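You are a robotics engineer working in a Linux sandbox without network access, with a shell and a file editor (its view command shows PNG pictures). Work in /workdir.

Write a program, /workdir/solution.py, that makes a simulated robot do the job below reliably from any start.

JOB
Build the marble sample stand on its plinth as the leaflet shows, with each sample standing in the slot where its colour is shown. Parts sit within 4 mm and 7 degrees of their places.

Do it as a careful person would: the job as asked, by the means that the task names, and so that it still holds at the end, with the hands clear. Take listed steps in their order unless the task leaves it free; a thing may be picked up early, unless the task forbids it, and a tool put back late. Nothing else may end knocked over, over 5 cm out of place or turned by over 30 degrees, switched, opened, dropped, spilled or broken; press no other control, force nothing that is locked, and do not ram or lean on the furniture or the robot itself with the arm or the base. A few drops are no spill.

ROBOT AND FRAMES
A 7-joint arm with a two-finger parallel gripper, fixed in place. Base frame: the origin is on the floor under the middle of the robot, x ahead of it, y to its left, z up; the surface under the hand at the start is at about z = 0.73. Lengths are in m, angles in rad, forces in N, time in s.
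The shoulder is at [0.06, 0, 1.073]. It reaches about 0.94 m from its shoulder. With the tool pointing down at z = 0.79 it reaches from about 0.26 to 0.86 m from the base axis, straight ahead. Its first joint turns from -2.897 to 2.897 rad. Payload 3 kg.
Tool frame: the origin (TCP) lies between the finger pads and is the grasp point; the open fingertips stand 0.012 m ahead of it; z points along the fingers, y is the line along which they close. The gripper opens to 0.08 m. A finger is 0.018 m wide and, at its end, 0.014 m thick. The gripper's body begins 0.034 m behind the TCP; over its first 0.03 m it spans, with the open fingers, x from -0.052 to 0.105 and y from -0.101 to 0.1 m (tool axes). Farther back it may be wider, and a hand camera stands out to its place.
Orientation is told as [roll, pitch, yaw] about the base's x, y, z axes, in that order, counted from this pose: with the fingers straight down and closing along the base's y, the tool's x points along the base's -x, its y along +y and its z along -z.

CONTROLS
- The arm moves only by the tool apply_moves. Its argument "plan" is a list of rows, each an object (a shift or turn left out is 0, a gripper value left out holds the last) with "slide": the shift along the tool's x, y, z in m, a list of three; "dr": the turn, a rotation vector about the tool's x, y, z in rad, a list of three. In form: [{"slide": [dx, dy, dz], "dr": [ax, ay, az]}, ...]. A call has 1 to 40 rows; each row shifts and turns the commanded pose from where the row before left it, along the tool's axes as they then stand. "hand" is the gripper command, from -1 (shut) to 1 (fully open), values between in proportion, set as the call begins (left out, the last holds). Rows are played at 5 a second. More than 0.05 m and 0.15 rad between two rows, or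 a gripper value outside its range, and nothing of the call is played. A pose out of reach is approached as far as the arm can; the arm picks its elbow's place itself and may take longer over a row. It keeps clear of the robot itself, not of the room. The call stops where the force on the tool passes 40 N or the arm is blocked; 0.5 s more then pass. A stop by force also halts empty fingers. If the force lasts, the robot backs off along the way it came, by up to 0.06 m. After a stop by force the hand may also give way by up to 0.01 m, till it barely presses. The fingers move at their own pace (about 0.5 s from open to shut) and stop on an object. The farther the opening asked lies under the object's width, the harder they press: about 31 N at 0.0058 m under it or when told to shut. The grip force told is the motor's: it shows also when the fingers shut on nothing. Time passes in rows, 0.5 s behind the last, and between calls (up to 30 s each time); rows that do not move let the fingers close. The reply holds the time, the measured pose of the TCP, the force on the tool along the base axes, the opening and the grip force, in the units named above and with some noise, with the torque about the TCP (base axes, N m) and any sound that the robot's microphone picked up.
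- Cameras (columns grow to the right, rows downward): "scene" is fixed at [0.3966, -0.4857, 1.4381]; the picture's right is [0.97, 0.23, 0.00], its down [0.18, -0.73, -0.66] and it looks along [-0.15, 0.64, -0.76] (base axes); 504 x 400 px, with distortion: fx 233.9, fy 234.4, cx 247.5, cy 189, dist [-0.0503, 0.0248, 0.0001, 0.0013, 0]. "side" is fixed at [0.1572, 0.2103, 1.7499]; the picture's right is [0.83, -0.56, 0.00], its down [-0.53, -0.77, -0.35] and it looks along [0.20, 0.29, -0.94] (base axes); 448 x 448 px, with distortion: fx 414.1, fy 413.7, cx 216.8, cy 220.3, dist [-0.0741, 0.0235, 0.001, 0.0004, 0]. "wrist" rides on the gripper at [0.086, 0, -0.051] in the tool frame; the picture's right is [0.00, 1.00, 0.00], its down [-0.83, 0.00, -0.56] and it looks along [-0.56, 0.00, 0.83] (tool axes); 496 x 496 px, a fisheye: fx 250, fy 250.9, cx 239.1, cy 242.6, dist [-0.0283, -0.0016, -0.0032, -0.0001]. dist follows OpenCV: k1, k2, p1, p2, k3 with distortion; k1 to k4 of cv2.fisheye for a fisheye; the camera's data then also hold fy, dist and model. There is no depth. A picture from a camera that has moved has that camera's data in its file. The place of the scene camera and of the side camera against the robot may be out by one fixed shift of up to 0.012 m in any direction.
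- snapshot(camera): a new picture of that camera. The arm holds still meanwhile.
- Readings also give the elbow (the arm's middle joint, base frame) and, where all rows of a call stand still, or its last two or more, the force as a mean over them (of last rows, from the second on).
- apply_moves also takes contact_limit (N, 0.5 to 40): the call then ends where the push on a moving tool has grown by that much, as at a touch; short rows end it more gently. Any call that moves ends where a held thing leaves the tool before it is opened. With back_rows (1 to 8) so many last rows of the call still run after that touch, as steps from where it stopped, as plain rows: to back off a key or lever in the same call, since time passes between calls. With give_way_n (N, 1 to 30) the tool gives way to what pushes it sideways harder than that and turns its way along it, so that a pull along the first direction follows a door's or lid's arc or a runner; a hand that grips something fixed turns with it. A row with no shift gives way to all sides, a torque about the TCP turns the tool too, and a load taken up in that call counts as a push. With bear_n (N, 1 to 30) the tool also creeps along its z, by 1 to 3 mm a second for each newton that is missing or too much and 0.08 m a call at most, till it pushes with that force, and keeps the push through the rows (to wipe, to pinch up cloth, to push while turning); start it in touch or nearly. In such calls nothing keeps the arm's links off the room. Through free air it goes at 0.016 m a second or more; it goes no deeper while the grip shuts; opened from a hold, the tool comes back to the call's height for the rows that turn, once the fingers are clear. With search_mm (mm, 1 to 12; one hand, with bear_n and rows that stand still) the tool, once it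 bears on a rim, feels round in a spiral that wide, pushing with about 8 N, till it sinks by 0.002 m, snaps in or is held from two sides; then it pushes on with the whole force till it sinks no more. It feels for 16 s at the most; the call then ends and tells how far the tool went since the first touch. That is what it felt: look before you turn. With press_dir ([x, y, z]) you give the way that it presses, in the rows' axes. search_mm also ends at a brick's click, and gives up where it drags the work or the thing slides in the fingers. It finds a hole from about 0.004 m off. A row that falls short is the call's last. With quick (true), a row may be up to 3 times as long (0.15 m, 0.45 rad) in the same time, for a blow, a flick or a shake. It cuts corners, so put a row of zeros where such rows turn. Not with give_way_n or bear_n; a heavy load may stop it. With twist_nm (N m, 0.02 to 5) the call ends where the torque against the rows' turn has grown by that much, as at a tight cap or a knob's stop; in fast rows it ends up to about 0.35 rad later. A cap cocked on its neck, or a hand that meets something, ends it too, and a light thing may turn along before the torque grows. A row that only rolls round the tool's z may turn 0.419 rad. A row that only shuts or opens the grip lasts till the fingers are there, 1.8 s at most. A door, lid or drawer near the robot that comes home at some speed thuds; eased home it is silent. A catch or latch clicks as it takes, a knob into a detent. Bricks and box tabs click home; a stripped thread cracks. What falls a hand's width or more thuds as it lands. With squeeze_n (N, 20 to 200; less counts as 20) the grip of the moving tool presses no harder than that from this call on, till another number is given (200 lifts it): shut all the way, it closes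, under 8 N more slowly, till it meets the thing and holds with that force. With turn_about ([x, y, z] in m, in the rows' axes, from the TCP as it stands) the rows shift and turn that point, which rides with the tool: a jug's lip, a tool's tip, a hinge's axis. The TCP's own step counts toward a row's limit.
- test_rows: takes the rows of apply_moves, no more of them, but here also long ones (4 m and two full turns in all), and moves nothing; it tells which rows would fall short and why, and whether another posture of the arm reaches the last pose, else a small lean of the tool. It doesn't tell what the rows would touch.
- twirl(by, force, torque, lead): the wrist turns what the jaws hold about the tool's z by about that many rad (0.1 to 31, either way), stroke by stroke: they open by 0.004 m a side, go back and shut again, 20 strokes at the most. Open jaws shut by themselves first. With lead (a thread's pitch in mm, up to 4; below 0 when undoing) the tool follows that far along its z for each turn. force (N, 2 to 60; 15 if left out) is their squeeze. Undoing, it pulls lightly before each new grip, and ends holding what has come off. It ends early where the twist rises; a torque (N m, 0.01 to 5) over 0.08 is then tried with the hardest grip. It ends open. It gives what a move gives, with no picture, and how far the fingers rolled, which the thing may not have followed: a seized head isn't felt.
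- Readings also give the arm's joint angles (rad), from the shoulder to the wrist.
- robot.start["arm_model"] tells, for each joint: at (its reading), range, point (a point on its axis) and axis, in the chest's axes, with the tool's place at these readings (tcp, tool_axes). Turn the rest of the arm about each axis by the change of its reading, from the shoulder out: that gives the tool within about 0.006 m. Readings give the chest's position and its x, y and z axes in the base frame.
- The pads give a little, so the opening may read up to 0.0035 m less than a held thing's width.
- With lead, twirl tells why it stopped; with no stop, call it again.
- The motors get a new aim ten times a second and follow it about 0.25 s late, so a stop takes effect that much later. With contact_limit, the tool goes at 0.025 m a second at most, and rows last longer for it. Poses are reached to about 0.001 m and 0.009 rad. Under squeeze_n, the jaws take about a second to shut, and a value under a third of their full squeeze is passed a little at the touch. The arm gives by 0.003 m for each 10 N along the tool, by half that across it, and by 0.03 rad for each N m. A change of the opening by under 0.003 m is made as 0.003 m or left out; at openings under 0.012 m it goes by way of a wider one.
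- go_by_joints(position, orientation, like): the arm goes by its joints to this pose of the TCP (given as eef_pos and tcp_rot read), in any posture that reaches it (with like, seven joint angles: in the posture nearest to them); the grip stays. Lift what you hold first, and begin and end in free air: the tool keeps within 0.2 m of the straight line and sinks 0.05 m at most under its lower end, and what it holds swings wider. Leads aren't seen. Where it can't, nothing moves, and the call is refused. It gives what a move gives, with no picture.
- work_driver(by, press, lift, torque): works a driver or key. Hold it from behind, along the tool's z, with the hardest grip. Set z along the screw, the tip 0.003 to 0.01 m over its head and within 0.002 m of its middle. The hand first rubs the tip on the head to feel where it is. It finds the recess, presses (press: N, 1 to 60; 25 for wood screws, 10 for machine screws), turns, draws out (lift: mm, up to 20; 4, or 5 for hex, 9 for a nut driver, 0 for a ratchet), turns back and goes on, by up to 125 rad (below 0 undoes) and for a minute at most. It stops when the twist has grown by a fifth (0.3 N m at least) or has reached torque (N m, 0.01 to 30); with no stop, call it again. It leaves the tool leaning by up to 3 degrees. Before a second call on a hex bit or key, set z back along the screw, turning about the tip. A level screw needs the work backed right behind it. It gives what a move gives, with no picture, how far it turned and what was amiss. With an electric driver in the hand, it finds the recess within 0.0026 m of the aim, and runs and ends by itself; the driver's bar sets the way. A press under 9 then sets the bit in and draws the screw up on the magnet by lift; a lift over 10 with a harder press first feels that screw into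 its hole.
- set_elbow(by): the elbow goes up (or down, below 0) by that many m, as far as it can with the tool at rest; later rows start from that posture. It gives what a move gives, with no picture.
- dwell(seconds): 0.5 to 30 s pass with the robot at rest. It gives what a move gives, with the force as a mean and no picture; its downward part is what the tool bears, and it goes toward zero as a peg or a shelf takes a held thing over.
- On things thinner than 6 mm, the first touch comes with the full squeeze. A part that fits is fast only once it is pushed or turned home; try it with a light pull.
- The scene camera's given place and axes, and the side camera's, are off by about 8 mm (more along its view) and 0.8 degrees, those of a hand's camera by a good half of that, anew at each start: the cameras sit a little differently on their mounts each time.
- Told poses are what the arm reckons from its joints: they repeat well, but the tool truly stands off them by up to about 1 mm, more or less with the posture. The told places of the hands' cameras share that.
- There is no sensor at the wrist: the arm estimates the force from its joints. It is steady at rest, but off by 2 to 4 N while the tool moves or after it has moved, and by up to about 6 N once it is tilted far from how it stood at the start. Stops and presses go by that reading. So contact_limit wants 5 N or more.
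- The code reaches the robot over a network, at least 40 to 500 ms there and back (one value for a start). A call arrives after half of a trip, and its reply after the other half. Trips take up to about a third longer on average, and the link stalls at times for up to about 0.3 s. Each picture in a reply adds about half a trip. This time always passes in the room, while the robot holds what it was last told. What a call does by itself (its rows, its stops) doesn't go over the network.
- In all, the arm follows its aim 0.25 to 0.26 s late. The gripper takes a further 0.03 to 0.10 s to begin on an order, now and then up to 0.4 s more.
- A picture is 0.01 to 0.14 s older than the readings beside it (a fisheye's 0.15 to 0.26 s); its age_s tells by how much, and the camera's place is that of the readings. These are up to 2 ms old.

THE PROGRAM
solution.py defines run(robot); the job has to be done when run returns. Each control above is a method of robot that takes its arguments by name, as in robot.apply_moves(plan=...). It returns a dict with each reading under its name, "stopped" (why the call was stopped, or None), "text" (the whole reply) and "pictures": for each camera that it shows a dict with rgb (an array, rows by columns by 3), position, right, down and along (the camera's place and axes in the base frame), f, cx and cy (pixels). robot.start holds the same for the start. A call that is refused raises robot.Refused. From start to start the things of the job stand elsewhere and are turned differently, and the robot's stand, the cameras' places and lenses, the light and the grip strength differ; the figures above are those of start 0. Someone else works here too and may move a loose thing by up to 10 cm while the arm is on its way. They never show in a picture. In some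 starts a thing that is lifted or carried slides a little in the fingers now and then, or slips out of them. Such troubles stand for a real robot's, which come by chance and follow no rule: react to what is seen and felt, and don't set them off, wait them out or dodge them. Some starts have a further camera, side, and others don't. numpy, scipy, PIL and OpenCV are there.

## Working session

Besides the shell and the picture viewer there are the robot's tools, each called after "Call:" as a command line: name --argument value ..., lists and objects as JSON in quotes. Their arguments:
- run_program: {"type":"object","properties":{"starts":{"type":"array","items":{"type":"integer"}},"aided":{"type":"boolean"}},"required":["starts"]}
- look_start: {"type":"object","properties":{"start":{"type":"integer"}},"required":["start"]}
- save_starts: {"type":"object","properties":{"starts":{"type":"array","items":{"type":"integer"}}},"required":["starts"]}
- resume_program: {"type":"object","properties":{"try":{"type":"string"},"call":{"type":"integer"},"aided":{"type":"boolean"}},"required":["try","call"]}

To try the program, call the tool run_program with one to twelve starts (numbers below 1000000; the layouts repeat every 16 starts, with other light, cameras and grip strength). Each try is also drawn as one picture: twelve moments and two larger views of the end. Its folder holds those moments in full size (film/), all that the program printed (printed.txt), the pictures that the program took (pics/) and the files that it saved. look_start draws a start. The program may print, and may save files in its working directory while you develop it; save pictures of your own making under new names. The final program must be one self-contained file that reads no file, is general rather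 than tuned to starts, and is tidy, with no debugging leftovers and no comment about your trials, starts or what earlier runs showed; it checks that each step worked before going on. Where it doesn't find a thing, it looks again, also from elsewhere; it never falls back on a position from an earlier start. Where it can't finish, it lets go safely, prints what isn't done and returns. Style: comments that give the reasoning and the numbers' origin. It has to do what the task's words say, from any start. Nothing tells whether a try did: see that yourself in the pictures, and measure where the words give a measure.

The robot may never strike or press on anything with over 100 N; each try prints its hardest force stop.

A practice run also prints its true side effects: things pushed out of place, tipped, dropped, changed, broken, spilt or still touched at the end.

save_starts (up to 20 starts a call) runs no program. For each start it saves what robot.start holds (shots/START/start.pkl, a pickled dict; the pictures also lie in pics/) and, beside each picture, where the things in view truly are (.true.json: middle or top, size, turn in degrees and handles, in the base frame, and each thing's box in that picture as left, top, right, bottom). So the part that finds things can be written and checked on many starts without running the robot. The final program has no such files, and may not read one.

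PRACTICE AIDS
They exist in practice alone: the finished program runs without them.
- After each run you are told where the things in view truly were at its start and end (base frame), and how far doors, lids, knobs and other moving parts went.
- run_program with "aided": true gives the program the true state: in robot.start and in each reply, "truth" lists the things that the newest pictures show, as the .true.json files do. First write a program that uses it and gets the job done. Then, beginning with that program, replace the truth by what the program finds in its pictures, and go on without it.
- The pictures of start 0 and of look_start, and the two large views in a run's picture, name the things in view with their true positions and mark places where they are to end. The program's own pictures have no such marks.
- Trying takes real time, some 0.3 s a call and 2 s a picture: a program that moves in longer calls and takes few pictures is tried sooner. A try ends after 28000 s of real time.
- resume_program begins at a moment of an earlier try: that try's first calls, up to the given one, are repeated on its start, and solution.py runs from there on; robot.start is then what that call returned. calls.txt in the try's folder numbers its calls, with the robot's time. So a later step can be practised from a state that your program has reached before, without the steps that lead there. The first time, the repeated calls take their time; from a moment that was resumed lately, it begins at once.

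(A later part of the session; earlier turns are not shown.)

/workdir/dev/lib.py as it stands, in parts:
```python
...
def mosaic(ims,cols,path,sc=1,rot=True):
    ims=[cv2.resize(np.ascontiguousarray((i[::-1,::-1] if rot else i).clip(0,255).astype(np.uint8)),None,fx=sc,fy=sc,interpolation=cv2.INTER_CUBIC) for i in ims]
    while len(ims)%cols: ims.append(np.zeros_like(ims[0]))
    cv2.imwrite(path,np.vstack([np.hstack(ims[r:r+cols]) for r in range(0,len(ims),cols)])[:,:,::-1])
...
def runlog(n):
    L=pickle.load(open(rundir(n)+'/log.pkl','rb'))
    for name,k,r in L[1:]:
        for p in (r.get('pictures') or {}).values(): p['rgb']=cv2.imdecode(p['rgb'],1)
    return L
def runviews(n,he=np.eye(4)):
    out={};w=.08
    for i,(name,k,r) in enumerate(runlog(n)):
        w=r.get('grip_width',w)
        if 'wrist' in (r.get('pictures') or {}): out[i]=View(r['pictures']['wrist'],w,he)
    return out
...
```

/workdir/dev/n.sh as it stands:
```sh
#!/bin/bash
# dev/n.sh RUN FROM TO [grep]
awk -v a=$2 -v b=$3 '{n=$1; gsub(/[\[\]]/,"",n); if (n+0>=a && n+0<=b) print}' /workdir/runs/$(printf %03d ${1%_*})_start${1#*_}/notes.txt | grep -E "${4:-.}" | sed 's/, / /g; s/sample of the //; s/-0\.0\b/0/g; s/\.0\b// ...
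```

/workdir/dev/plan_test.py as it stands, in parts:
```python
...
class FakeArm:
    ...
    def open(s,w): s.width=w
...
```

Call:
run_program --starts '[100,101,102,103,104,105,106,107]' --aided true

```text
start 100: the program ran to its end; ended at 197 s after 106 calls; force stops 0; side effects: none; picture: runs/018_start100/film.png
truly, at the start (base frame, m): stepped cheek middle [0.761, -0.191, 0.823], turned -94.0 degrees; stepped cheek middle [0.756, -0.257, 0.823], turned -94.0 degrees; slotted rail middle [0.513, -0.162, 0.742], turned 2.0 degrees; slotted rail middle [0.512, -0.351, 0.742], turned 1.0 degrees; header sign middle [0.744, 0.289, 0.759], turned -104.0 degrees; black marble sample middle [0.633, 0.317, 0.761], turned -104.0 degrees; yellow marble sample middle [0.666, 0.224, 0.761], turned -104.0 degrees; green marble sample middle [0.706, 0.383, 0.761], turned -104.0 degrees; red marble sample middle [0.686, 0.304, 0.761], turned -104.0 degrees; white marble sample middle [0.56, 0.251, 0.761], turned -104.0 degrees; blue marble sample middle [0.58, 0.33, 0.761], turned -104.0 degrees; brown marble sample middle [0.613, 0.238, 0.761], turned -104.0 degrees; pink marble sample middle [0.599, 0.41, 0.761], turned -104.0 degrees; grey marble sample middle [0.653, 0.397, 0.761], turned -104.0 degrees; stand plinth middle [0.648, 0.0, 0.741], turned -90.0 degrees; cheek holder middle [0.759, -0.224, 0.742], turned -94.0 degrees
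truly, at the end (base frame, m): stepped cheek middle [0.669, 0.104, 0.823], turned -90.0 degrees; stepped cheek middle [0.668, -0.104, 0.823], turned -90.0 degrees; slotted rail middle [0.51, -0.162, 0.742], turned 2.0 degrees; slotted rail middle [0.512, -0.351, 0.742], turned 1.0 degrees; header sign middle [0.744, 0.289, 0.759], turned -104.0 degrees; black marble sample middle [0.633, 0.317, 0.761], turned -104.0 degrees; yellow marble sample middle [0.666, 0.224, 0.761], turned -104.0 degrees; green marble sample middle [0.706, 0.383, 0.761], turned -104.0 degrees; red marble sample middle [0.686, 0.304, 0.761], turned -104.0 degrees; white marble sample middle [0.56, 0.251, 0.761], turned -104.0 degrees; blue marble sample middle [0.58, 0.33, 0.761], turned -104.0 degrees; brown marble sample middle [0.613, 0.238, 0.761], turned -104.0 degrees; pink marble sample middle [0.599, 0.41, 0.761], turned -104.0 degrees; grey marble sample middle [0.653, 0.397, 0.761], turned -104.0 degrees; stand plinth middle [0.648, 0.0, 0.741], turned -90.0 degrees; cheek holder middle [0.758, -0.224, 0.742], turned -94.0 degrees
The left cheek: the arm was stopped on its way (dev drop: the held thing left the tool).
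The right cheek: the arm was stopped on its way (dev drop: the held thing left the tool).
dev: done

start 101: the program ran to its end; ended at 250 s after 87 calls; force stops 0; side effects: none; picture: runs/018_start101/film.png
truly, at the start (base frame, m): stepped cheek middle [0.744, -0.223, 0.823], turned -77.0 degrees; stepped cheek middle [0.758, -0.287, 0.823], turned -77.0 degrees; slotted rail middle [0.563, -0.319, 0.742], turned -63.0 degrees; slotted rail middle [0.369, -0.05, 0.742], turned 73.0 degrees; header sign middle [0.647, 0.289, 0.759], turned -97.0 degrees; black marble sample middle [0.533, 0.303, 0.761], turned -97.0 degrees; yellow marble sample middle [0.578, 0.215, 0.761], turned -97.0 degrees; green marble sample middle [0.598, 0.377, 0.761], turned -97.0 degrees; red marble sample middle [0.588, 0.296, 0.761], turned -97.0 degrees; white marble sample middle [0.468, 0.228, 0.761], turned -97.0 degrees; blue marble sample middle [0.478, 0.309, 0.761], turned -97.0 degrees; brown marble sample middle [0.523, 0.221, 0.761], turned -97.0 degrees; pink marble sample middle [0.488, 0.391, 0.761], turned -97.0 degrees; grey marble sample middle [0.543, 0.384, 0.761], turned -97.0 degrees; stand plinth middle [0.648, 0.0, 0.741], turned -90.0 degrees; cheek holder middle [0.751, -0.255, 0.742], turned -77.0 degrees
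truly, at the end (base frame, m): stepped cheek middle [0.428, -0.3, 0.817], turned 45.0 degrees; stepped cheek middle [0.758, -0.287, 0.823], turned -77.0 degrees; slotted rail middle [0.563, -0.319, 0.742], turned -63.0 degrees; slotted rail middle [0.369, -0.05, 0.742], turned 73.0 degrees; header sign middle [0.647, 0.289, 0.759], turned -97.0 degrees; black marble sample middle [0.533, 0.303, 0.761], turned -97.0 degrees; yellow marble sample middle [0.578, 0.215, 0.761], turned -97.0 degrees; green marble sample middle [0.598, 0.377, 0.761], turned -97.0 degrees; red marble sample middle [0.588, 0.296, 0.761], turned -97.0 degrees; white marble sample middle [0.468, 0.228, 0.761], turned -97.0 degrees; blue marble sample middle [0.478, 0.309, 0.761], turned -97.0 degrees; brown marble sample middle [0.523, 0.221, 0.761], turned -97.0 degrees; pink marble sample middle [0.488, 0.391, 0.761], turned -97.0 degrees; grey marble sample middle [0.543, 0.384, 0.761], turned -97.0 degrees; sample holder middle [0.563, 0.299, 0.739], turned -97.0 degrees; stand plinth middle [0.648, 0.0, 0.741], turned -90.0 degrees
The left cheek: the arm was stopped on its way (dev drop: the held thing left the tool).
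The left cheek: it can't be found.
The left cheek: it can't be found.
Stopped, since the left cheek could not be put in. Not in place: left cheek, right cheek, front rail, back rail, header, left sample of the front row, right sample of the front row, centre sample of the front row, left sample of the middle row, right sample of the middle row, centre sample of the middle row, left sample of the back row, right sample of the back row, centre sample of the back row.

start 102: the program ran to its end; ended at 171 s after 86 calls; force stops 0; side effects: none; picture: runs/018_start102/film.png
truly, at the start (base frame, m): stepped cheek middle [0.695, 0.362, 0.823], turned -53.0 degrees; stepped cheek middle [0.735, 0.31, 0.823], turned -53.0 degrees; slotted rail middle [0.527, 0.16, 0.742], turned 62.0 degrees; slotted rail middle [0.788, 0.259, 0.742], turned 45.0 degrees; header sign middle [0.37, 0.74, 0.759], turned -48.0 degrees; black marble sample middle [0.285, 0.662, 0.761], turned -48.0 degrees; yellow marble sample middle [0.381, 0.638, 0.761], turned -48.0 degrees; green marble sample middle [0.271, 0.76, 0.761], turned -48.0 degrees; red marble sample middle [0.326, 0.699, 0.761], turned -48.0 degrees; white marble sample middle [0.299, 0.565, 0.761], turned -48.0 degrees; blue marble sample middle [0.244, 0.625, 0.761], turned -48.0 degrees; brown marble sample middle [0.34, 0.602, 0.761], turned -48.0 degrees; pink marble sample middle [0.189, 0.686, 0.761], turned -48.0 degrees; grey marble sample middle [0.23, 0.723, 0.761], turned -48.0 degrees; sample holder middle [0.307, 0.682, 0.739], turned -48.0 degrees; white marble tile middle [0.082, 0.742, 0.737], turned -49.0 degrees
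truly, at the end (base frame, m): stepped cheek middle [0.469, 0.546, 0.823], turned -45.0 degrees; stepped cheek middle [0.373, 0.302, 0.817], turned -90.0 degrees; slotted rail middle [0.585, 0.089, 0.742], turned 13.0 degrees; slotted rail middle [0.788, 0.259, 0.742], turned 45.0 degrees; header sign middle [0.37, 0.74, 0.759], turned -48.0 degrees; black marble sample middle [0.285, 0.662, 0.761], turned -48.0 degrees; yellow marble sample middle [0.381, 0.638, 0.761], turned -48.0 degrees; green marble sample middle [0.271, 0.76, 0.761], turned -48.0 degrees; red marble sample middle [0.326, 0.699, 0.761], turned -48.0 degrees; white marble sample middle [0.299, 0.565, 0.761], turned -48.0 degrees; blue marble sample middle [0.244, 0.625, 0.761], turned -48.0 degrees; brown marble sample middle [0.34, 0.602, 0.761], turned -48.0 degrees; pink marble sample middle [0.189, 0.686, 0.761], turned -48.0 degrees; grey marble sample middle [0.23, 0.723, 0.761], turned -48.0 degrees; stand plinth middle [0.529, 0.458, 0.741], turned -45.0 degrees; cheek holder middle [0.714, 0.336, 0.742], turned -53.0 degrees
The left cheek: the arm was stopped on its way (dev drop: the held thing left the tool).
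The right cheek: the arm was stopped on its way (dev drop: the held thing left the tool).
The right cheek: the arm fell short of its aim.
The right cheek: the arm fell short of its aim.
Stopped, since the right cheek could not be put in. Not in place: right cheek, front rail, back rail, header, left sample of the front row, right sample of the front row, centre sample of the front row, left sample of the middle row, right sample of the middle row, centre sample of the middle row, left sample of the back row, right sample of the back row, centre sample of the back row.

start 103: the program ran to its end; ended at 195 s after 102 calls; force stops 0; side effects: none; picture: runs/018_start103/film.png
truly, at the start (base frame, m): stepped cheek middle [0.733, 0.453, 0.823], turned -49.0 degrees; stepped cheek middle [0.777, 0.403, 0.823], turned -49.0 degrees; slotted rail middle [0.495, 0.212, 0.742], turned -18.0 degrees; slotted rail middle [0.69, 0.274, 0.742], turned -57.0 degrees; header sign middle [0.265, 0.714, 0.759], turned -41.0 degrees; black marble sample middle [0.189, 0.627, 0.761], turned -41.0 degrees; yellow marble sample middle [0.287, 0.614, 0.761], turned -41.0 degrees; green marble sample middle [0.164, 0.723, 0.761], turned -41.0 degrees; red marble sample middle [0.225, 0.669, 0.761], turned -41.0 degrees; white marble sample middle [0.214, 0.532, 0.761], turned -41.0 degrees; blue marble sample middle [0.153, 0.586, 0.761], turned -41.0 degrees; brown marble sample middle [0.25, 0.573, 0.761], turned -41.0 degrees; pink marble sample middle [0.091, 0.641, 0.761], turned -41.0 degrees; grey marble sample middle [0.128, 0.682, 0.761], turned -41.0 degrees
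truly, at the end (base frame, m): stepped cheek middle [0.434, 0.581, 0.823], turned -45.0 degrees; stepped cheek middle [0.581, 0.434, 0.823], turned -45.0 degrees; slotted rail middle [0.495, 0.212, 0.742], turned -18.0 degrees; slotted rail middle [0.69, 0.274, 0.742], turned -57.0 degrees; header sign middle [0.265, 0.714, 0.759], turned -41.0 degrees; black marble sample middle [0.189, 0.627, 0.761], turned -41.0 degrees; yellow marble sample middle [0.287, 0.614, 0.761], turned -41.0 degrees; green marble sample middle [0.164, 0.723, 0.761], turned -41.0 degrees; red marble sample middle [0.225, 0.669, 0.761], turned -41.0 degrees; white marble sample middle [0.214, 0.532, 0.761], turned -41.0 degrees; blue marble sample middle [0.153, 0.586, 0.761], turned -41.0 degrees; brown marble sample middle [0.25, 0.573, 0.761], turned -41.0 degrees; pink marble sample middle [0.091, 0.641, 0.761], turned -41.0 degrees; grey marble sample middle [0.128, 0.682, 0.761], turned -41.0 degrees; stand plinth middle [0.494, 0.494, 0.741], turned -45.0 degrees; cheek holder middle [0.754, 0.429, 0.742], turned -49.0 degrees
The left cheek: the arm was stopped on its way (dev drop: the held thing left the tool).
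The right cheek: the arm was stopped on its way (dev drop: the held thing left the tool).
dev: done

start 104: the program ran to its end; ended at 315 s after 166 calls; force stops 0; side effects: none; picture: runs/018_start104/film.png
truly, at the start (base frame, m): stepped cheek middle [0.812, 0.38, 0.823], turned -48.0 degrees; stepped cheek middle [0.856, 0.331, 0.823], turned -48.0 degrees; slotted rail middle [0.62, 0.171, 0.742], turned 141.0 degrees; slotted rail middle [0.754, 0.202, 0.742], turned -36.0 degrees; header sign middle [0.412, 0.669, 0.759], turned -48.0 degrees; black marble sample middle [0.327, 0.591, 0.761], turned -48.0 degrees; yellow marble sample middle [0.423, 0.568, 0.761], turned -48.0 degrees; green marble sample middle [0.312, 0.689, 0.761], turned -48.0 degrees; red marble sample middle [0.367, 0.628, 0.761], turned -48.0 degrees; white marble sample middle [0.342, 0.493, 0.761], turned -48.0 degrees; blue marble sample middle [0.286, 0.554, 0.761], turned -48.0 degrees; brown marble sample middle [0.382, 0.531, 0.761], turned -48.0 degrees; pink marble sample middle [0.231, 0.614, 0.761], turned -48.0 degrees; grey marble sample middle [0.271, 0.652, 0.761], turned -48.0 degrees; white marble tile middle [0.152, 0.742, 0.737], turned -49.0 degrees; white marble tile middle [0.086, 0.811, 0.737], turned -40.0 degrees
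truly, at the end (base frame, m): stepped cheek middle [0.54, 0.546, 0.823], turned -45.0 degrees; stepped cheek middle [0.687, 0.399, 0.823], turned -45.0 degrees; slotted rail middle [0.62, 0.171, 0.742], turned 141.0 degrees; slotted rail middle [0.754, 0.202, 0.742], turned -36.0 degrees; header sign middle [0.412, 0.669, 0.759], turned -48.0 degrees; black marble sample middle [0.327, 0.591, 0.761], turned -48.0 degrees; yellow marble sample middle [0.423, 0.568, 0.761], turned -48.0 degrees; green marble sample middle [0.312, 0.689, 0.761], turned -48.0 degrees; red marble sample middle [0.367, 0.628, 0.761], turned -48.0 degrees; white marble sample middle [0.342, 0.493, 0.761], turned -48.0 degrees; blue marble sample middle [0.286, 0.554, 0.761], turned -48.0 degrees; brown marble sample middle [0.382, 0.531, 0.761], turned -48.0 degrees; pink marble sample middle [0.231, 0.614, 0.761], turned -48.0 degrees; grey marble sample middle [0.271, 0.652, 0.761], turned -48.0 degrees; stand plinth middle [0.6, 0.458, 0.741], turned -45.0 degrees; cheek holder middle [0.833, 0.356, 0.742], turned -48.0 degrees
The left cheek: the arm was stopped on its way (dev drop: the held thing left the tool).
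The right cheek: the arm was stopped on its way (dev drop: the held thing left the tool).
The right cheek: it is not where it was.
The right cheek: it is not where it was.
dev: done

start 105: the program ran to its end; ended at 238 s after 99 calls; force stops 0; side effects: none; picture: runs/018_start105/film.png
truly, at the start (base frame, m): stepped cheek middle [0.809, -0.176, 0.823], turned -91.0 degrees; stepped cheek middle [0.808, -0.242, 0.823], turned -91.0 degrees; slotted rail middle [0.386, -0.285, 0.742], turned -44.0 degrees; slotted rail middle [0.625, -0.274, 0.742], turned -98.0 degrees; header sign middle [0.704, 0.331, 0.759], turned -85.0 degrees; black marble sample middle [0.59, 0.321, 0.761], turned -85.0 degrees; yellow marble sample middle [0.652, 0.244, 0.761], turned -85.0 degrees; green marble sample middle [0.637, 0.407, 0.761], turned -85.0 degrees; red marble sample middle [0.645, 0.326, 0.761], turned -85.0 degrees; white marble sample middle [0.543, 0.234, 0.761], turned -85.0 degrees; blue marble sample middle [0.535, 0.316, 0.761], turned -85.0 degrees; brown marble sample middle [0.597, 0.239, 0.761], turned -85.0 degrees; pink marble sample middle [0.528, 0.397, 0.761], turned -85.0 degrees; grey marble sample middle [0.582, 0.402, 0.761], turned -85.0 degrees
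truly, at the end (base frame, m): stepped cheek middle [0.891, -0.057, 0.786], turned -90.0 degrees; stepped cheek middle [0.808, -0.242, 0.823], turned -91.0 degrees; slotted rail middle [0.386, -0.285, 0.742], turned -44.0 degrees; slotted rail middle [0.625, -0.274, 0.742], turned -98.0 degrees; header sign middle [0.704, 0.331, 0.759], turned -85.0 degrees; black marble sample middle [0.59, 0.321, 0.761], turned -85.0 degrees; yellow marble sample middle [0.652, 0.244, 0.761], turned -85.0 degrees; green marble sample middle [0.637, 0.407, 0.761], turned -85.0 degrees; red marble sample middle [0.645, 0.326, 0.761], turned -85.0 degrees; white marble sample middle [0.543, 0.234, 0.761], turned -85.0 degrees; blue marble sample middle [0.535, 0.316, 0.761], turned -85.0 degrees; brown marble sample middle [0.597, 0.239, 0.761], turned -85.0 degrees; pink marble sample middle [0.528, 0.397, 0.761], turned -85.0 degrees; grey marble sample middle [0.582, 0.402, 0.761], turned -85.0 degrees; cheek holder middle [0.808, -0.209, 0.742], turned -91.0 degrees; stand plinth middle [0.648, 0.0, 0.741], turned -90.0 degrees
The left cheek: the arm was stopped on its way (dev drop: the held thing left the tool).
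The left cheek: it can't be found.
The left cheek: it can't be found.
Stopped, since the left cheek could not be put in. Not in place: left cheek, right cheek, front rail, back rail, header, left sample of the front row, right sample of the front row, centre sample of the front row, left sample of the middle row, right sample of the middle row, centre sample of the middle row, left sample of the back row, right sample of the back row, centre sample of the back row.

start 106: the program ran to its end; ended at 186 s after 102 calls; force stops 0; side effects: none; picture: runs/018_start106/film.png
truly, at the start (base frame, m): stepped cheek middle [0.743, 0.498, 0.823], turned -39.0 degrees; stepped cheek middle [0.794, 0.456, 0.823], turned -39.0 degrees; slotted rail middle [0.596, 0.155, 0.742], turned -36.0 degrees; slotted rail middle [0.718, 0.197, 0.742], turned -24.0 degrees; header sign middle [0.328, 0.622, 0.759], turned -40.0 degrees; black marble sample middle [0.254, 0.534, 0.761], turned -40.0 degrees; yellow marble sample middle [0.352, 0.524, 0.761], turned -40.0 degrees; green marble sample middle [0.226, 0.629, 0.761], turned -40.0 degrees; red marble sample middle [0.289, 0.576, 0.761], turned -40.0 degrees; white marble sample middle [0.281, 0.439, 0.761], turned -40.0 degrees; blue marble sample middle [0.218, 0.492, 0.761], turned -40.0 degrees; brown marble sample middle [0.317, 0.482, 0.761], turned -40.0 degrees; pink marble sample middle [0.156, 0.545, 0.761], turned -40.0 degrees; grey marble sample middle [0.191, 0.587, 0.761], turned -40.0 degrees
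truly, at the end (base frame, m): stepped cheek middle [0.505, 0.51, 0.823], turned -45.0 degrees; stepped cheek middle [0.652, 0.364, 0.823], turned -45.0 degrees; slotted rail middle [0.596, 0.155, 0.742], turned -36.0 degrees; slotted rail middle [0.718, 0.197, 0.742], turned -24.0 degrees; header sign middle [0.328, 0.622, 0.759], turned -40.0 degrees; black marble sample middle [0.254, 0.534, 0.761], turned -40.0 degrees; yellow marble sample middle [0.352, 0.524, 0.761], turned -40.0 degrees; green marble sample middle [0.226, 0.629, 0.761], turned -40.0 degrees; red marble sample middle [0.289, 0.576, 0.761], turned -40.0 degrees; white marble sample middle [0.281, 0.439, 0.761], turned -40.0 degrees; blue marble sample middle [0.218, 0.492, 0.761], turned -40.0 degrees; brown marble sample middle [0.317, 0.482, 0.761], turned -40.0 degrees; pink marble sample middle [0.156, 0.545, 0.761], turned -40.0 degrees; grey marble sample middle [0.191, 0.587, 0.761], turned -40.0 degrees; stand plinth middle [0.564, 0.423, 0.741], turned -45.0 degrees; cheek holder middle [0.768, 0.478, 0.742], turned -39.0 degrees
The left cheek: the arm was stopped on its way (dev drop: the held thing left the tool).
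The right cheek: the arm was stopped on its way (dev drop: the held thing left the tool).
dev: done

start 107: the program ran to its end; ended at 110 s after 49 calls; force stops 0; side effects: none; picture: runs/018_start107/film.png
truly, at the start (base frame, m): stepped cheek middle [0.711, -0.099, 0.823], turned -69.0 degrees; stepped cheek middle [0.734, -0.161, 0.823], turned -69.0 degrees; slotted rail middle [0.429, -0.009, 0.742], turned 63.0 degrees; slotted rail middle [0.56, -0.162, 0.742], turned 95.0 degrees; header sign middle [0.647, 0.411, 0.759], turned -81.0 degrees; black marble sample middle [0.534, 0.393, 0.761], turned -81.0 degrees; yellow marble sample middle [0.601, 0.321, 0.761], turned -81.0 degrees; green marble sample middle [0.575, 0.483, 0.761], turned -81.0 degrees; red marble sample middle [0.588, 0.402, 0.761], turned -81.0 degrees; white marble sample middle [0.492, 0.304, 0.761], turned -81.0 degrees; blue marble sample middle [0.479, 0.385, 0.761], turned -81.0 degrees; brown marble sample middle [0.546, 0.312, 0.761], turned -81.0 degrees; pink marble sample middle [0.467, 0.466, 0.761], turned -81.0 degrees; grey marble sample middle [0.521, 0.474, 0.761], turned -81.0 degrees; sample holder middle [0.563, 0.398, 0.739], turned -81.0 degrees; white marble tile middle [0.532, 0.617, 0.737], turned -94.0 degrees
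truly, at the end (base frame, m): stepped cheek middle [0.367, 0.099, 0.817], turned 45.0 degrees; stepped cheek middle [0.734, -0.161, 0.823], turned -69.0 degrees; slotted rail middle [0.429, -0.009, 0.742], turned 63.0 degrees; slotted rail middle [0.561, -0.163, 0.742], turned 95.0 degrees; header sign middle [0.647, 0.411, 0.759], turned -81.0 degrees; black marble sample middle [0.534, 0.393, 0.761], turned -81.0 degrees; yellow marble sample middle [0.601, 0.321, 0.761], turned -81.0 degrees; green marble sample middle [0.575, 0.483, 0.761], turned -81.0 degrees; red marble sample middle [0.588, 0.402, 0.761], turned -81.0 degrees; white marble sample middle [0.492, 0.304, 0.761], turned -81.0 degrees; blue marble sample middle [0.479, 0.385, 0.761], turned -81.0 degrees; brown marble sample middle [0.546, 0.312, 0.761], turned -81.0 degrees; pink marble sample middle [0.467, 0.466, 0.761], turned -81.0 degrees; grey marble sample middle [0.521, 0.474, 0.761], turned -81.0 degrees; stand plinth middle [0.648, 0.1, 0.741], turned -90.0 degrees
The left cheek: the arm was stopped on its way (dev drop: the held thing left the tool).
The left cheek: the arm fell short of its aim.
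The left cheek: the arm fell short of its aim.
Stopped, since the left cheek could not be put in. Not in place: left cheek, right cheek, front rail, back rail, header, left sample of the front row, right sample of the front row, centre sample of the front row, left sample of the middle row, right sample of the middle row, centre sample of the middle row, left sample of the back row, right sample of the back row, centre sample of the back row.
```

```bash
cd /workdir; for s in 100 101 102 103 104 105 106 107; do echo == $s; W=150 dev/n.sh 18_$s 0 999 'DROP|TROUBLE|found|relocate|search|set down|Trace' | grep -v 'dev drop'; done
```

```text
== 100
[25] DROP left cheek lift 30.24 8 [762.6 -190.44 766.46 -0.18 -0.03 -94.56]
[36] found left cheek 0.36 None [757.29 -192.18 736.72 -0.62 -0.03 -94.51] [757.88 -191.59 823.71]
[69] DROP right cheek carry 36.99 10 [690.17 -142.62 775.6 -0.22 0.13 -91.37]
[80] found right cheek 0.3 None [685.22 -144.02 734.6 -1.48 -1.04 -92.81] [685.7 -141.62 821.57]
== 101
[27] DROP left cheek carry 23.26 10 [678.86 62.93 774.68 0.08 -0.03 -88.44]
[31] set down 22.31 True
[34] set down 22.4 True
[37] set down 22.2 True
[65] TROUBLE left cheek it can't be found  79.7
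[87] TROUBLE left cheek it can't be found  79.7
== 102
[25] DROP left cheek lift 34.7 5 [695.34 361.1 772.2 0 -0.15 -53.44]
[36] found left cheek 0.39 holder [694.62 361.4 737 0.01 -0.11 -52.99] [694.47 361.45 824]
[67] DROP right cheek lift 26.77 6 [733.85 308.73 763.04 -0.05 -0.14 -52.63]
[72] set down 27.03 True
[75] set down 27.13 True
[78] set down 28.33 True
[85] TROUBLE right cheek the arm fell short of its aim  79.8
[86] TROUBLE right cheek the arm fell short of its aim  79.8
== 103
[25] DROP left cheek lift 49.68 5 [732.33 452.62 787.31 -0.38 0.08 -49.45]
[34] found left cheek 0.36 holder [732.94 452.51 737 -0.09 0.04 -49.31] [733.04 452.6 824]
[67] DROP right cheek lift 49.62 4 [775.96 402.89 786.72 0.5 0.19 -49.14]
[76] found right cheek 0.38 holder [775.51 403.01 736.67 0.04 0.09 -49.47] [775.61 402.91 823.67]
== 104
[25] DROP left cheek lift 35.18 9 [813.21 380.89 771.45 0.07 -0.14 -48.29]
[36] found left cheek 0.36 holder [812.64 380.92 736.1 -0.14 -0.22 -48.42] [812.43 381.24 823.1]
[67] DROP right cheek lift 49.9 9 [856.39 331.3 786.36 0.12 -0.3 -48.54]
[78] found right cheek 0.31 None [854.83 331.38 750.95 -3.51 -10.43 -48.55] [843.03 342.36 836.45]
[84] found right cheek 0.39 holder [856.34 331.67 736.24 -0.2 -0.16 -48.38] [856.25 332.04 823.24]
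[88] TROUBLE right cheek it is not where it was  23.8
[91] relocate holder [(np.float64(0.26) array([12.01 -4.69 -0.06 -0.   -0.    0.32])) (np.float64(0.14) array([-25.2   37.72  -0.82   0.     0.    -1.
[93] relocate holder [(np.float64(0.22) array([ 5.52  0.93 -0.06  0.   -0.    0.22])) (np.float64(0.21) array([  9.09 -36.46  -3.39  -0.     0.     1.
[95] relocate holder [(np.float64(0.32) array([ 6.41 -8.53  0.3   0.    0.    0.25])) (np.float64(0.18) array([ 11.43 -10.87   0.64  -0.    -0.     0.
[97] found right cheek 0.37 None [872.18 344.38 744.93 6.82 -19.19 -56.22] [843.41 348.85 826.91]
[103] found right cheek 0.38 holder [856.34 331.67 736.24 -0.2 -0.16 -48.38] [856.25 332.04 823.24]
[107] TROUBLE right cheek it is not where it was  23.8
[112] relocate holder [(np.float64(0.25) array([12.51 -5.13 -0.64 -0.   -0.    0.35])) (np.float64(0.2) array([ -2.55 -17.58  -0.53  -0.    -0.     0.
[114] relocate holder [(np.float64(0.22) array([-34.36 157.13   1.16  -0.     0.   -10.25])) (np.float64(0.23) array([-33.09  64.57   1.61  -0.    -0.
[116] relocate holder [(np.float64(0.32) array([ 6.77 -8.9   0.54  0.    0.    0.27])) (np.float64(0.16) array([  5.87 -13.82   0.36   0.    -0.     0
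[116] found right cheek 0.28 None [856.02 329.03 740.18 -5.01 -8.85 -47.83] [847.14 341.03 825.89]
== 105
[27] DROP left cheek carry 31.48 3 [748.27 -56.16 780.51 -0.36 0.19 -90.85]
[39] found left cheek 0.27 None [907.51 -71.03 716.34 -16.61 -9.21 85.05] [882.95 -62.98 799.41]
[59] TROUBLE left cheek it can't be found  80
[69] found left cheek 0.32 None [869.23 -89.55 745.54 -27.21 -2.71 64.02] [845.67 -59.7 823.79]
[83] found left cheek 0.25 None [887.54 -71.6 735.33 -17.73 -12.72 79.87] [858.56 -64.38 817.04]
[93] found left cheek 0.3 None [927.77 -102.64 734.84 2.96 -79.36 -13.35] [842.76 -93.93 751.16]
[99] TROUBLE left cheek it can't be found  80
== 106
[27] DROP left cheek carry 48.73 7 [555.96 476.83 817.83 -0.37 0.11 -43.32]
[36] found left cheek 0.3 None [556.66 476.88 753.85 -0.88 0.09 -43.15] [557.26 478.04 840.84]
[71] DROP right cheek lift 41.93 10 [793.37 454.33 777.46 0.28 0.01 -39.32]
[80] found right cheek 0.31 holder [793.35 454.34 736.92 -0.05 -0.03 -39.44] [793.34 454.43 823.92]
== 107
[27] DROP left cheek carry 43.85 8 [672.45 160.01 774.71 -0.05 -0.35 -86.92]
[31] set down 22.77 True
[34] set down 22.67 True
[37] set down 22.57 True
[46] TROUBLE left cheek the arm fell short of its aim  79.7
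[49] TROUBLE left cheek the arm fell short of its aim  79.7
```

```bash
cd /workdir && W=200 dev/n.sh 18_101 27 66; cat runs/018_start101/calls.txt | sed -n 28,66p | cut -c1-110; W=200 dev/n.sh 18_107 27 66;  sed -n 38,52p runs/018_start107/calls.txt | cut -c1-150
```

```text
[27] DROP left cheek carry 23.26 10 [678.86 62.93 774.68 0.08 -0.03 -88.44]
[29] TROUBLE left cheek the arm was stopped on its way (dev drop: the held thing left the tool) dev drop: the held thing left the tool 11.6
[31] set down 22.31 True
[34] set down 22.4 True
[37] set down 22.2 True
[49] refit left cheek [0.05 -1.46 -2.45 -0.15 0.25 0.19] 0.36 0.25 343
[49] refit left cheek [3.2 8.98 0.06 3.17 -0.86 1.23] 0.13 0.1 101
[49] refit left cheek [-1.22 1.19 -3.58 0.76 0.36 -0.79] 0.45 0.36 254
[49] spot left cheek 0.36 0.47 [433.86 -295.39 731.86 -0.27 -0.06 52.03] 0.93
[49] refit left cheek [-1.29 1.46 -0.3 0.57 0.24 -1.21] 0.45 0.36 249
[49] spot left cheek 0.36 0.47 [433.62 -295.5 730.78 -0.07 -0.08 51.58] 0.01
[49] refit left cheek [-0.64 -0.02 -1.31 0.71 0.36 -0.81] 0.41 0.32 257
[49] spot left cheek 0.32 0.46 [433.78 -295.18 736.19 0 -0.17 51.63] 5.43
[49] refit left cheek [0.36 0.14 -1.6 -0.29 0.54 -1.68] 0.26 0.22 298
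[49] refit left cheek [1.56 -4.38 -0.35 -0.6 2.2 0.72] 0.2 0.19 221
[49] refit left cheek [1.45 0.22 -0.3 0.06 -0.07 -1.64] 0.16 0.14 281
[49] refit left cheek [-1.37 2.24 -1.09 3.98 2.17 3.45] 0.08 0.08 147
[49] refit left cheek [-3.26 -1.12 -0.44 0.21 -1.81 -0.95] 0.11 0.1 183
[49] refit left cheek [1.47 -1.12 0.03 -2.02 1.45 -0.58] 0.08 0.06 90
[49] refit left cheek [1.8 -1.39 -2.88 0.03 -0.91 3.57] 0.1 0.08 85
[49] refit left cheek [-0.62 0.03 0.68 -0.08 -0.3 0.14] 0.1 0.09 20
[49] refit left cheek [-1.94 -1.39 -0.86 0.49 -0.07 -2.73] 0.12 0.1 188
[51] refit left cheek [2.69 1.4 -3.74 2.18 -2.59 -1.49] 0.5 0.46 32
[51] spot left cheek 0.46 0.35 [430.21 -291.12 749.19 2.97 -1.72 43.85] 16.23
[51] refit left cheek [-2.11 -0.51 -0.25 -0.9 0.14 -2.41] 0.15 0.12 55
[51] refit left cheek [1.93 0.04 0.86 1.89 -0.36 -2.64] 0.35 0.32 30
[51] spot left cheek 0.32 0.63 [397.04 -299.24 731.94 -20.92 -43.54 -125.14] -24.12
[51] refit left cheek [0.68 1.46 -0.96 -0.1 -0.4 -1.95] 0.35 0.26 27
[51] spot left cheek 0.26 0.62 [396.63 -300.15 732.24 -18.81 -47.88 -120.66] -26.53
[51] refit left cheek [-4.55 0.39 1.55 1.45 -0.14 -0.79] 0.28 0.27 37
[51] spot left cheek 0.27 0.5 [412.37 -322.55 749.09 -23.01 13.84 21.76] -2.05
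[51] refit left cheek [1.85 -3.4 3.61 1.71 1.65 -2.09] 0.33 0.32 21
[51] spot left cheek 0.32 0.42 [400.33 -264.26 779.39 122.41 55.53 -27.19] -53.62
[51] refit left cheek [0.5 5.04 -2.87 0.92 -1.45 -2.34] 0.29 0.29 31
[51] spot left cheek 0.29 0.5 [408.61 -238.56 793.9 134.17 50.91 -35.09] -57.26
[51] refit left cheek [1.86 -1.68 1.1 -0.42 -2.1 0.09] 0.28 0.27 27
[51] spot left cheek 0.27 0.5 [425.88 -340.37 724.92 -10.19 -65.93 -85.37] -40.11
[51] refit left cheek [0.95 2.42 -1.89 1.4 -0.76 -1.18] 0.3 0.28 24
[51] spot left cheek 0.28 0.51 [398.82 -258.96 786.1 109.41 78.98 -22.01] -53.21
[51] refit left cheek [-2.25 1.44 1.82 0.1 0.42 1.01] 0.22 0.21 44
[51] refit left cheek [-0.61 1.1 -0.83 0.25 -0.81 -1.86] 0.32 0.32 27
[51] spot left cheek 0.32 0.49 [417.04 -253.46 784.3 132.77 57.33 -54.87] -62.2
[51] refit left cheek [-1.99 2.08 0.02 0.23 0.16 1.78] 0.31 0.29 29
[51] spot left cheek 0.29 0.49 [458.12 -305.2 775.8 37.8 -115.27 -34.44] -18.78
[51] refit left cheek [2.52 2.04 0.77 0.42 -0.84 -3.22] 0.22 0.2 49
[51] refit left cheek [-0.69 1.12 0.97 -0.05 0.67 -2.76] 0.24 0.22 29
[53] refit left cheek [0 0 0 0 0 0] 0 0 0
[53] refit left cheek [1.47 -2.35 -0.54 1.96 0.47 1.29] 0.23 0.23 34
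[53] refit left cheek [1.54 1.59 0.97 0.98 -1.37 -0.43] 0.28 0.26 15
[53] refit left cheek [1.93 -2.75 -0.35 -0.82 0.45 2.45] 0.25 0.22 58
[53] refit left cheek [0.64 2 -2.24 1.01 -0.96 -0.85] 0.21 0.15 12
[53] refit left cheek [0 0 0 0 0 0] 0 0 0
[53] refit left cheek [0 0 0 0 0 0] 0 0 0
[53] refit left cheek [-0.35 -3.34 0.51 0.92 0.98 -1.33] 0.16 0.11 37
[53] refit left cheek [-2.8 -0.14 0.76 0.73 -2.68 1.87] 0.23 0.18 31
[53] refit left cheek [0 0 0 0 0 0] 0 0 0
[53] refit left cheek [-0.01 -0.08 -0.15 0 0 0] 0 0 0
[53] refit left cheek [2.79 0.01 0.84 -0.56 0.03 1.69] 0.28 0.3 13
[53] refit left cheek [-0.21 -0.3 -0.07 0 0 0] 0 0 0
[53] refit left cheek [-0.99 1.07 1.04 -1.19 -1.37 0.39] 0.15 0.14 17
[55] refit left cheek [0.94 -0.36 -15.65 -0.22 0.13 -0.19] 0.66 0.61 63
[55] refit left cheek [-4.21 1.04 0.72 -0.1 1.12 -1.71] 0.18 0.15 55
[55] refit left cheek [0.22 1.22 0.37 -0.8 0.33 0.74] 0.2 0.1 4
[55] refit left cheek [0.65 0.05 0.05 0.02 -0.93 -0.58] 0.23 0.39 4
[55] refit left cheek [0.16 2.31 0.65 -1.44 -0.13 1.91] 0.34 0.35 18
[55] refit left cheek [-3.25 -0.91 0.2 -0.35 1.1 -0.7] 0.22 0.4 4
[55] refit left cheek [0.84 -0.26 -0.07 1.54 -1.06 0.73] 0.56 0.54 9
[55] refit left cheek [-2.05 -0.39 -0.09 -0.11 -0.27 -2.19] 0.39 0.39 16
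[55] refit left cheek [2.4 0.32 -0.53 -0.47 1.02 -1.83] 0.2 0.1 3
[55] refit left cheek [-4.88 0.92 -1.33 -0.53 -0.12 1.67] 0.19 0.32 5
[55] refit left cheek [0 0 0 0 0 0] 0 0 0
[55] refit left cheek [-0.15 -3.27 -0.64 -0.11 -0.35 1.76] 0.29 0.41 5
[55] refit left cheek [0 0 0 0 0 0] 0 0 0
[55] refit left cheek [-2.01 1.45 -0.29 0.67 0.48 -0.42] 0.32 0.32 11
[57] refit left cheek [2.91 -1.98 -0.05 -0.19 2.39 -0.76] 0.82 0.7 11
[57] refit left cheek [2.7 -1.13 -2.22 0.5 -1.18 2.28] 0.15 0.13 70
[57] refit left cheek [0.05 -0.06 0 -0.04 -0.03 -0.04] 0.03 0.01 0
[57] refit left cheek [-1.78 -3.56 0.97 0.31 0.46 0.86] 0.32 0.37 7
[57] refit left cheek [0.22 0.89 2.87 -0.61 -1.4 -0.92] 0.47 0.42 12
[57] refit left cheek [1.21 -0.41 -1.46 -0.95 -0.88 -0.66] 0.25 0.3 7
[57] refit left cheek [0.57 -0.37 -1.98 -0.03 -0.21 0.03] 0.39 0.46 8
[57] refit left cheek [-0.39 1.8 -0.38 1.13 0.35 0.34] 0.39 0.28 18
[57] refit left cheek [-0.74 0.55 1.34 0.91 0.32 0.92] 0.36 0.36 18
[57] refit left cheek [-0.17 0.27 -0.46 -1.11 2.45 1.09] 0.36 0.34 14
[57] refit left cheek [-0.66 -0.18 2.16 1.69 -1.28 0.45] 0.45 0.48 9
[57] refit left cheek [-0.48 -0.29 -1.11 1.01 0.74 -0.62] 0.1 0.05 3
[57] refit left cheek [-1.03 0.05 2.36 3.88 -1.85 -0.51] 0.39 0.34 19
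[57] refit left cheek [1.21 0.21 -2.45 -0.74 -0.17 -0.67] 0.33 0.31 22
[59] refit left cheek [-5.96 -1.32 -1.82 0.23 -1 -0.84] 0.4 0.21 71
[59] refit left cheek [-5.02 -0.85 -1.35 -1.47 -0.02 -2.23] 0.2 0.16 59
[59] refit left cheek [-0.26 -2.16 0.89 -1.56 0.86 1.44] 0.34 0.28 48
[59] refit left cheek [2.5 1.53 -1.6 -0.84 -0.98 0.84] 0.34 0.28 39
[59] refit left cheek [1 -1.4 0.29 -0.7 -0.34 -1.25] 0.22 0.2 49
[59] refit left cheek [-3.86 -3.55 -1.06 0.07 1.33 -0.74] 0.18 0.13 83
[59] refit left cheek [-0.02 -0.86 -0.52 -0.64 0.05 0.28] 0.33 0.17 7
[59] refit left cheek [-3.68 0.85 -2.52 -0.75 0.18 0.6] 0.26 0.31 9
[59] refit left cheek [-0.76 0.41 -0.22 -0.07 -0.03 -0.09] 0.09 0.04 3
[59] refit left cheek [1.53 0.05 -0.03 0.05 -0.07 -0.63] 0.1 0.09 15
[59] refit left cheek [0.69 0.2 0.51 -0.34 -0.29 0.56] 0.07 0.07 13
[59] refit left cheek [2.05 3.16 0.4 -2.09 0.79 0] 0.19 0.16 22
[59] refit left cheek [2.14 -2.64 0.94 0.3 0.26 -1.6] 0.46 0.61 7
[59] refit left cheek [-0.55 1.53 -0.59 0.93 -0.54 -0.05] 0.06 0.05 22
[61] refit left cheek [0 0 0 0 0 0] 0 0 0
[61] refit left cheek [0.72 0.13 -0.18 1.24 -1.08 -1.4] 0.08 0.07 71
[61] refit left cheek [2.78 1 -0.7 1.45 -0.74 -0.74] 0.27 0.14 6
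[61] refit left cheek [-1.88 -3.36 -1.7 -0.91 0.96 -1.32] 0.21 0.11 5
[61] refit left cheek [1.41 -1.55 -0.22 0.04 -0.48 -0.29] 0.44 0.43 17
[61] refit left cheek [0.04 0.16 -0.01 0.29 -0.08 -0.09] 0.04 0.02 2
[61] refit left cheek [0 0 0 0 0 0] 0 0 0
[61] refit left cheek [0.24 -0.12 0 0.02 0.03 0.17] 0.02 0.01 1
[61] refit left cheek [0 0 0 0 0 0] 0 0 0
[61] refit left cheek [0 0 0 0 0 0] 0 0 0
[61] refit left cheek [-0.19 -0.15 0.02 -0.02 0.01 -0.08] 0.02 0.01 0
[61] refit left cheek [0 0 0 0 0 0] 0 0 0
[61] refit left cheek [0 0 0 0 0 0] 0 0 0
[61] refit left cheek [0 0 0 0 0 0] 0 0 0
[63] refit left cheek [0 0 0 0 0 0] 0 0 0
[63] refit left cheek [0 0 0 0 0 0] 0 0 0
[63] refit left cheek [-1.44 2.29 -3.02 -0.11 0.21 1.6] 0.39 0.34 47
[63] refit left cheek [-0.48 0.16 -0.35 -0.1 0.27 1.14] 0.17 0.17 23
[63] refit left cheek [0.2 0.79 -0.98 0.42 -1.64 -1.25] 0.27 0.21 19
[63] refit left cheek [-2.35 -2.78 1.32 5.68 3.55 4.34] 0.44 0.36 26
[63] refit left cheek [2.57 0.12 -0.32 0.16 0.4 1.96] 0.18 0.09 4
[63] refit left cheek [0 0 0 0 0 0] 0 0 0
[63] refit left cheek [0 0 0 0 0 0] 0 0 0
[63] refit left cheek [4.25 2.87 -1.5 -1.66 -1.1 -3.45] 0.3 0.3 50
[63] refit left cheek [0.04 0 -0.01 0.01 0 0.04] 0 0 0
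[63] refit left cheek [-0.05 0.35 -0.08 0.04 -0.04 -0.21] 0.01 0 1
[63] refit left cheek [1.92 -2.27 -1.45 -0.89 0.62 0.45] 0.13 0.07 7
[63] refit left cheek [1.16 0.2 -0.14 -0.15 0.33 -0.7] 0.12 0.18 5
[65] refit left cheek [3.39 2.78 -5.75 1.31 -1.59 -1.39] 0.54 0.49 34
[65] spot left cheek 0.49 0.5 [429.57 -291.66 747.08 1.75 -1.12 43.95] 15.09
[65] refit left cheek [6.3 -6.54 1.9 0.58 0.26 -0.9] 0.26 0.26 48
[65] refit left cheek [0.3 -2.82 2.99 -4.76 0.22 -1.72] 0.29 0.25 29
[65] spot left cheek 0.25 0.55 [411.96 -364.07 748.8 -39.87 -41.93 -57.27] 3.46
[65] refit left cheek [0.15 1.12 -1.63 0.32 -0.85 -1.37] 0.27 0.26 36
[65] spot left cheek 0.26 0.66 [419.86 -320.85 751.24 -31.79 14.7 23.73] -6.97
[65] refit left cheek [0.04 -0.14 -0.07 0.21 0.06 2.66] 0.24 0.23 29
[65] spot left cheek 0.23 0.52 [443.74 -295.64 753.23 84.26 -70.49 39.71] -19.67
[65] refit left cheek [2.33 0.75 -0.01 0.67 -1.2 0.05] 0.21 0.21 30
[65] spot left cheek 0.21 0.55 [411.33 -234.78 791.85 113.3 64.84 -45.75] -30.4
[65] refit left cheek [2.99 3.58 0.78 -1.07 -1.65 -1.28] 0.19 0.17 26
[65] spot left cheek 0.17 0.61 [447.56 -294.21 766.21 -97.95 -70.16 129.35] -3.44
[65] refit left cheek [-0.08 3.31 -0.37 1.17 0.74 3.88] 0.19 0.16 21
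[65] refit left cheek [1.8 -0.99 0.62 1.56 -0.62 -0.42] 0.2 0.19 13
[65] spot left cheek 0.19 0.57 [397.81 -287.13 808.63 68.35 126.06 -51.96] -60.5
[65] refit left cheek [0.5 -3.01 2.72 2.32 1.07 0.37] 0.23 0.2 25
[65] spot left cheek 0.2 0.5 [389.7 -303.5 801 53.91 122.94 -32.5] -52.81
[65] refit left cheek [-4.29 -0.62 1.14 1.61 -0.6 1.62] 0.21 0.18 28
[65] refit left cheek [-1.53 1.86 2.74 -1.51 0.17 2.98] 0.23 0.22 19
[65] spot left cheek 0.22 0.56 [410.84 -237.17 775.33 -17.92 -58.52 166.27] 8.64
[65] refit left cheek [-0.14 0.59 0.4 0.94 2.91 -1.25] 0.25 0.23 27
[65] spot left cheek 0.23 0.5 [457.23 -300.77 757.21 58.92 -71.96 4.96] -13.94
[65] refit left cheek [-1.52 2.36 -2.68 1.56 -1.14 2.42] 0.32 0.31 22
[65] spot left cheek 0.31 0.52 [409.15 -277.83 739.67 32.84 -12.38 6.35] -21.82
[65] TROUBLE left cheek it can't be found  79.7
28 78.4 s apply_moves
29 79.7 s apply_moves
30 84.6 s apply_moves
31 86.8 s apply_moves
32 88.7 s apply_moves
33 90.9 s apply_moves
34 93.1 s apply_moves
35 94.9 s apply_moves
36 97.9 s apply_moves
37 99.9 s apply_moves
38 101.7 s apply_moves
39 105.1 s apply_moves
40 106.5 s apply_moves
41 108.7 s apply_moves
42 110.4 s apply_moves
43 111.9 s apply_moves
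44 119.1 s apply_moves
45 119.6 s snapshot
46 123.5 s apply_moves
47 124.1 s snapshot
48 129.8 s apply_moves
49 130.3 s snapshot
50 140.7 s apply_moves
51 141.2 s snapshot
52 146.1 s apply_moves
53 146.7 s snapshot
54 152.7 s apply_moves
55 153.2 s snapshot
56 157.5 s apply_moves
57 157.9 s snapshot
58 163.9 s apply_moves
59 164.4 s snapshot
60 170.1 s apply_moves
61 170.7 s snapshot
62 175.7 s apply_moves
63 176.2 s snapshot
64 181.3 s apply_moves
65 181.9 s snapshot
66 187.5 s apply_moves
[27] DROP left cheek carry 43.85 8 [672.45 160.01 774.71 -0.05 -0.35 -86.92]
[29] TROUBLE left cheek the arm was stopped on its way (dev drop: the held thing left the tool) dev drop: the held thing left the tool 11.7
[31] set down 22.77 True
[34] set down 22.67 True
[37] set down 22.57 True
[46] TROUBLE left cheek the arm fell short of its aim  79.7
[49] TROUBLE left cheek the arm fell short of its aim  79.7
[49] cpu 20.82
38 90.3 s apply_moves
39 93.1 s apply_moves
40 94.1 s apply_moves
41 95.9 s apply_moves
42 97.1 s apply_moves
43 98.3 s apply_moves
44 101.7 s apply_moves
45 101.8 s snapshot
46 104.5 s apply_moves
47 107.7 s apply_moves
48 107.8 s snapshot
49 110.5 s apply_moves
```

```bash
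cd /workdir && cat > /tmp/t.py <<'E'
exec(open('/workdir/dev/lib.py').read())
ims=[]
for run,calls in (('18_101',(45,47,49)),('18_105',(35,37,39))):
    V=runviews(run);print(list(V))
    ims+=[V[c].rgb for c in calls]
mosaic(ims,3,'/tmp/a.png')
for run,c in (('18_107',46),('18_107',49),('18_102',85)):
    L=runlog(run);print(L[c][2]['text'][:700]);print(len(L[c][1]['plan']), L[c-2][2].get('joint angles') or L[c-2][2].keys())
print([ (t['centre'],t['yaw'],t['tilt']) for n,k,r in runlog('18_105')[30:41] for t in r.get('truth',[]) if 'stepped' in t['name']][-4:])
E
python /tmp/t.py
```

```text
[0, 2, 4, 6, 8, 10, 12, 14, 16, 20, 26, 45, 47, 49, 51, 53, 55, 57, 59, 61, 63, 65, 67, 69, 71, 73, 75, 77, 79, 81, 83, 85, 87]
[0, 2, 4, 6, 8, 10, 12, 14, 16, 20, 26, 33, 35, 37, 39, 41, 43, 45, 47, 49, 51, 53, 55, 57, 59, 61, 63, 65, 67, 69, 71, 73, 75, 77, 79, 81, 83, 85, 87, 89, 91, 93, 95, 97, 99]
time: 104.5
eef_pos: [0.3494, 0.0917, 0.994]
tcp_rot: [0.002, -0.136, 0.351]
ft_force: [1.9, -2.0, 0.4]
wrist_torque: [-0.02, 0.28, 0.11]
grip_width: 0.0797
finger_force: 0.1
joint angles: [2.255, 1.707, -2.032, 2.883, 1.272, 1.744, -0.976]
elbow: [-0.084, 0.2928, 1.067]
out of reach, approached as far as the arm can: row 10 (row 10: the arm would meet the robot's body; short by 0.005 m and 0.105 rad)
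joints allow a turn about the tool's z of: [2.967, 0.0]
chest position: [-0.0002, 0.0, 1.073]
chest axes: [[1.0, 0.0, 0.0], [0.0, 1.0, 0.0], [0.0, 0.0, 1.0]]
22 [2.295, 1.058, -2.227, 2.843, 0.939, 1.33, -2.176]
time: 110.5
eef_pos: [0.3493, 0.0918, 0.9947]
tcp_rot: [-0.002, -0.135, 0.365]
ft_force: [2.3, -0.9, 0.8]
wrist_torque: [-0.1, 0.44, 0.23]
grip_width: 0.0797
finger_force: 0.0
joint angles: [2.255, 1.707, -2.033, 2.882, 1.269, 1.744, -0.988]
elbow: [-0.0841, 0.293, 1.067]
out of reach, approached as far as the arm can: row 10 (row 10: the arm would meet the robot's body; short by 0.005 m and 0.105 rad)
joints allow a turn about the tool's z of: [2.967, 0.0]
chest position: [-0.0003, 0.0, 1.073]
chest axes: [[1.0, 0.0, 0.0001], [0.0, 1.0, 0.0], [-0.0001, 0.0, 1.0]]
22 [2.14, 1.251, -2.128, 2.817, 1.061, 1.522, -2.272]
time: 170.1
eef_pos: [0.356, 0.2819, 0.9906]
tcp_rot: [-0.006, -0.373, 0.346]
ft_force: [-0.7, -0.1, 0.4]
wrist_torque: [-0.25, -0.02, -0.08]
grip_width: 0.0798
finger_force: 0.0
joint angles: [2.855, 0.051, -1.955, 2.29, 2.857, -0.572, -2.361]
elbow: [0.0961, 0.0691, 1.3901]
out of reach, approached as far as the arm can: row 5 (row 5: joint 1, 5, 6 at its end (1 is at the shoulder); short by 0.007 m and 0.087 rad)
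joints allow a turn about the tool's z of: [4.363, -1.222]
chest position: [-0.0001, 0.0002, 1.0731]
chest axes: [[1.0, 0.0, 0.0], [0.0, 1.0, 0.0], [0.0, 0.0, 1.0]]
14 [2.211, 0.281, -1.281, 2.204, 2.84, -0.571, -1.93]
[([0.891, -0.057, 0.786], -90.0, 90), ([0.808, -0.242, 0.823], -91.0, 0), ([0.891, -0.057, 0.786], -90.0, 90), ([0.808, -0.242, 0.823], -91.0, 0)]
```

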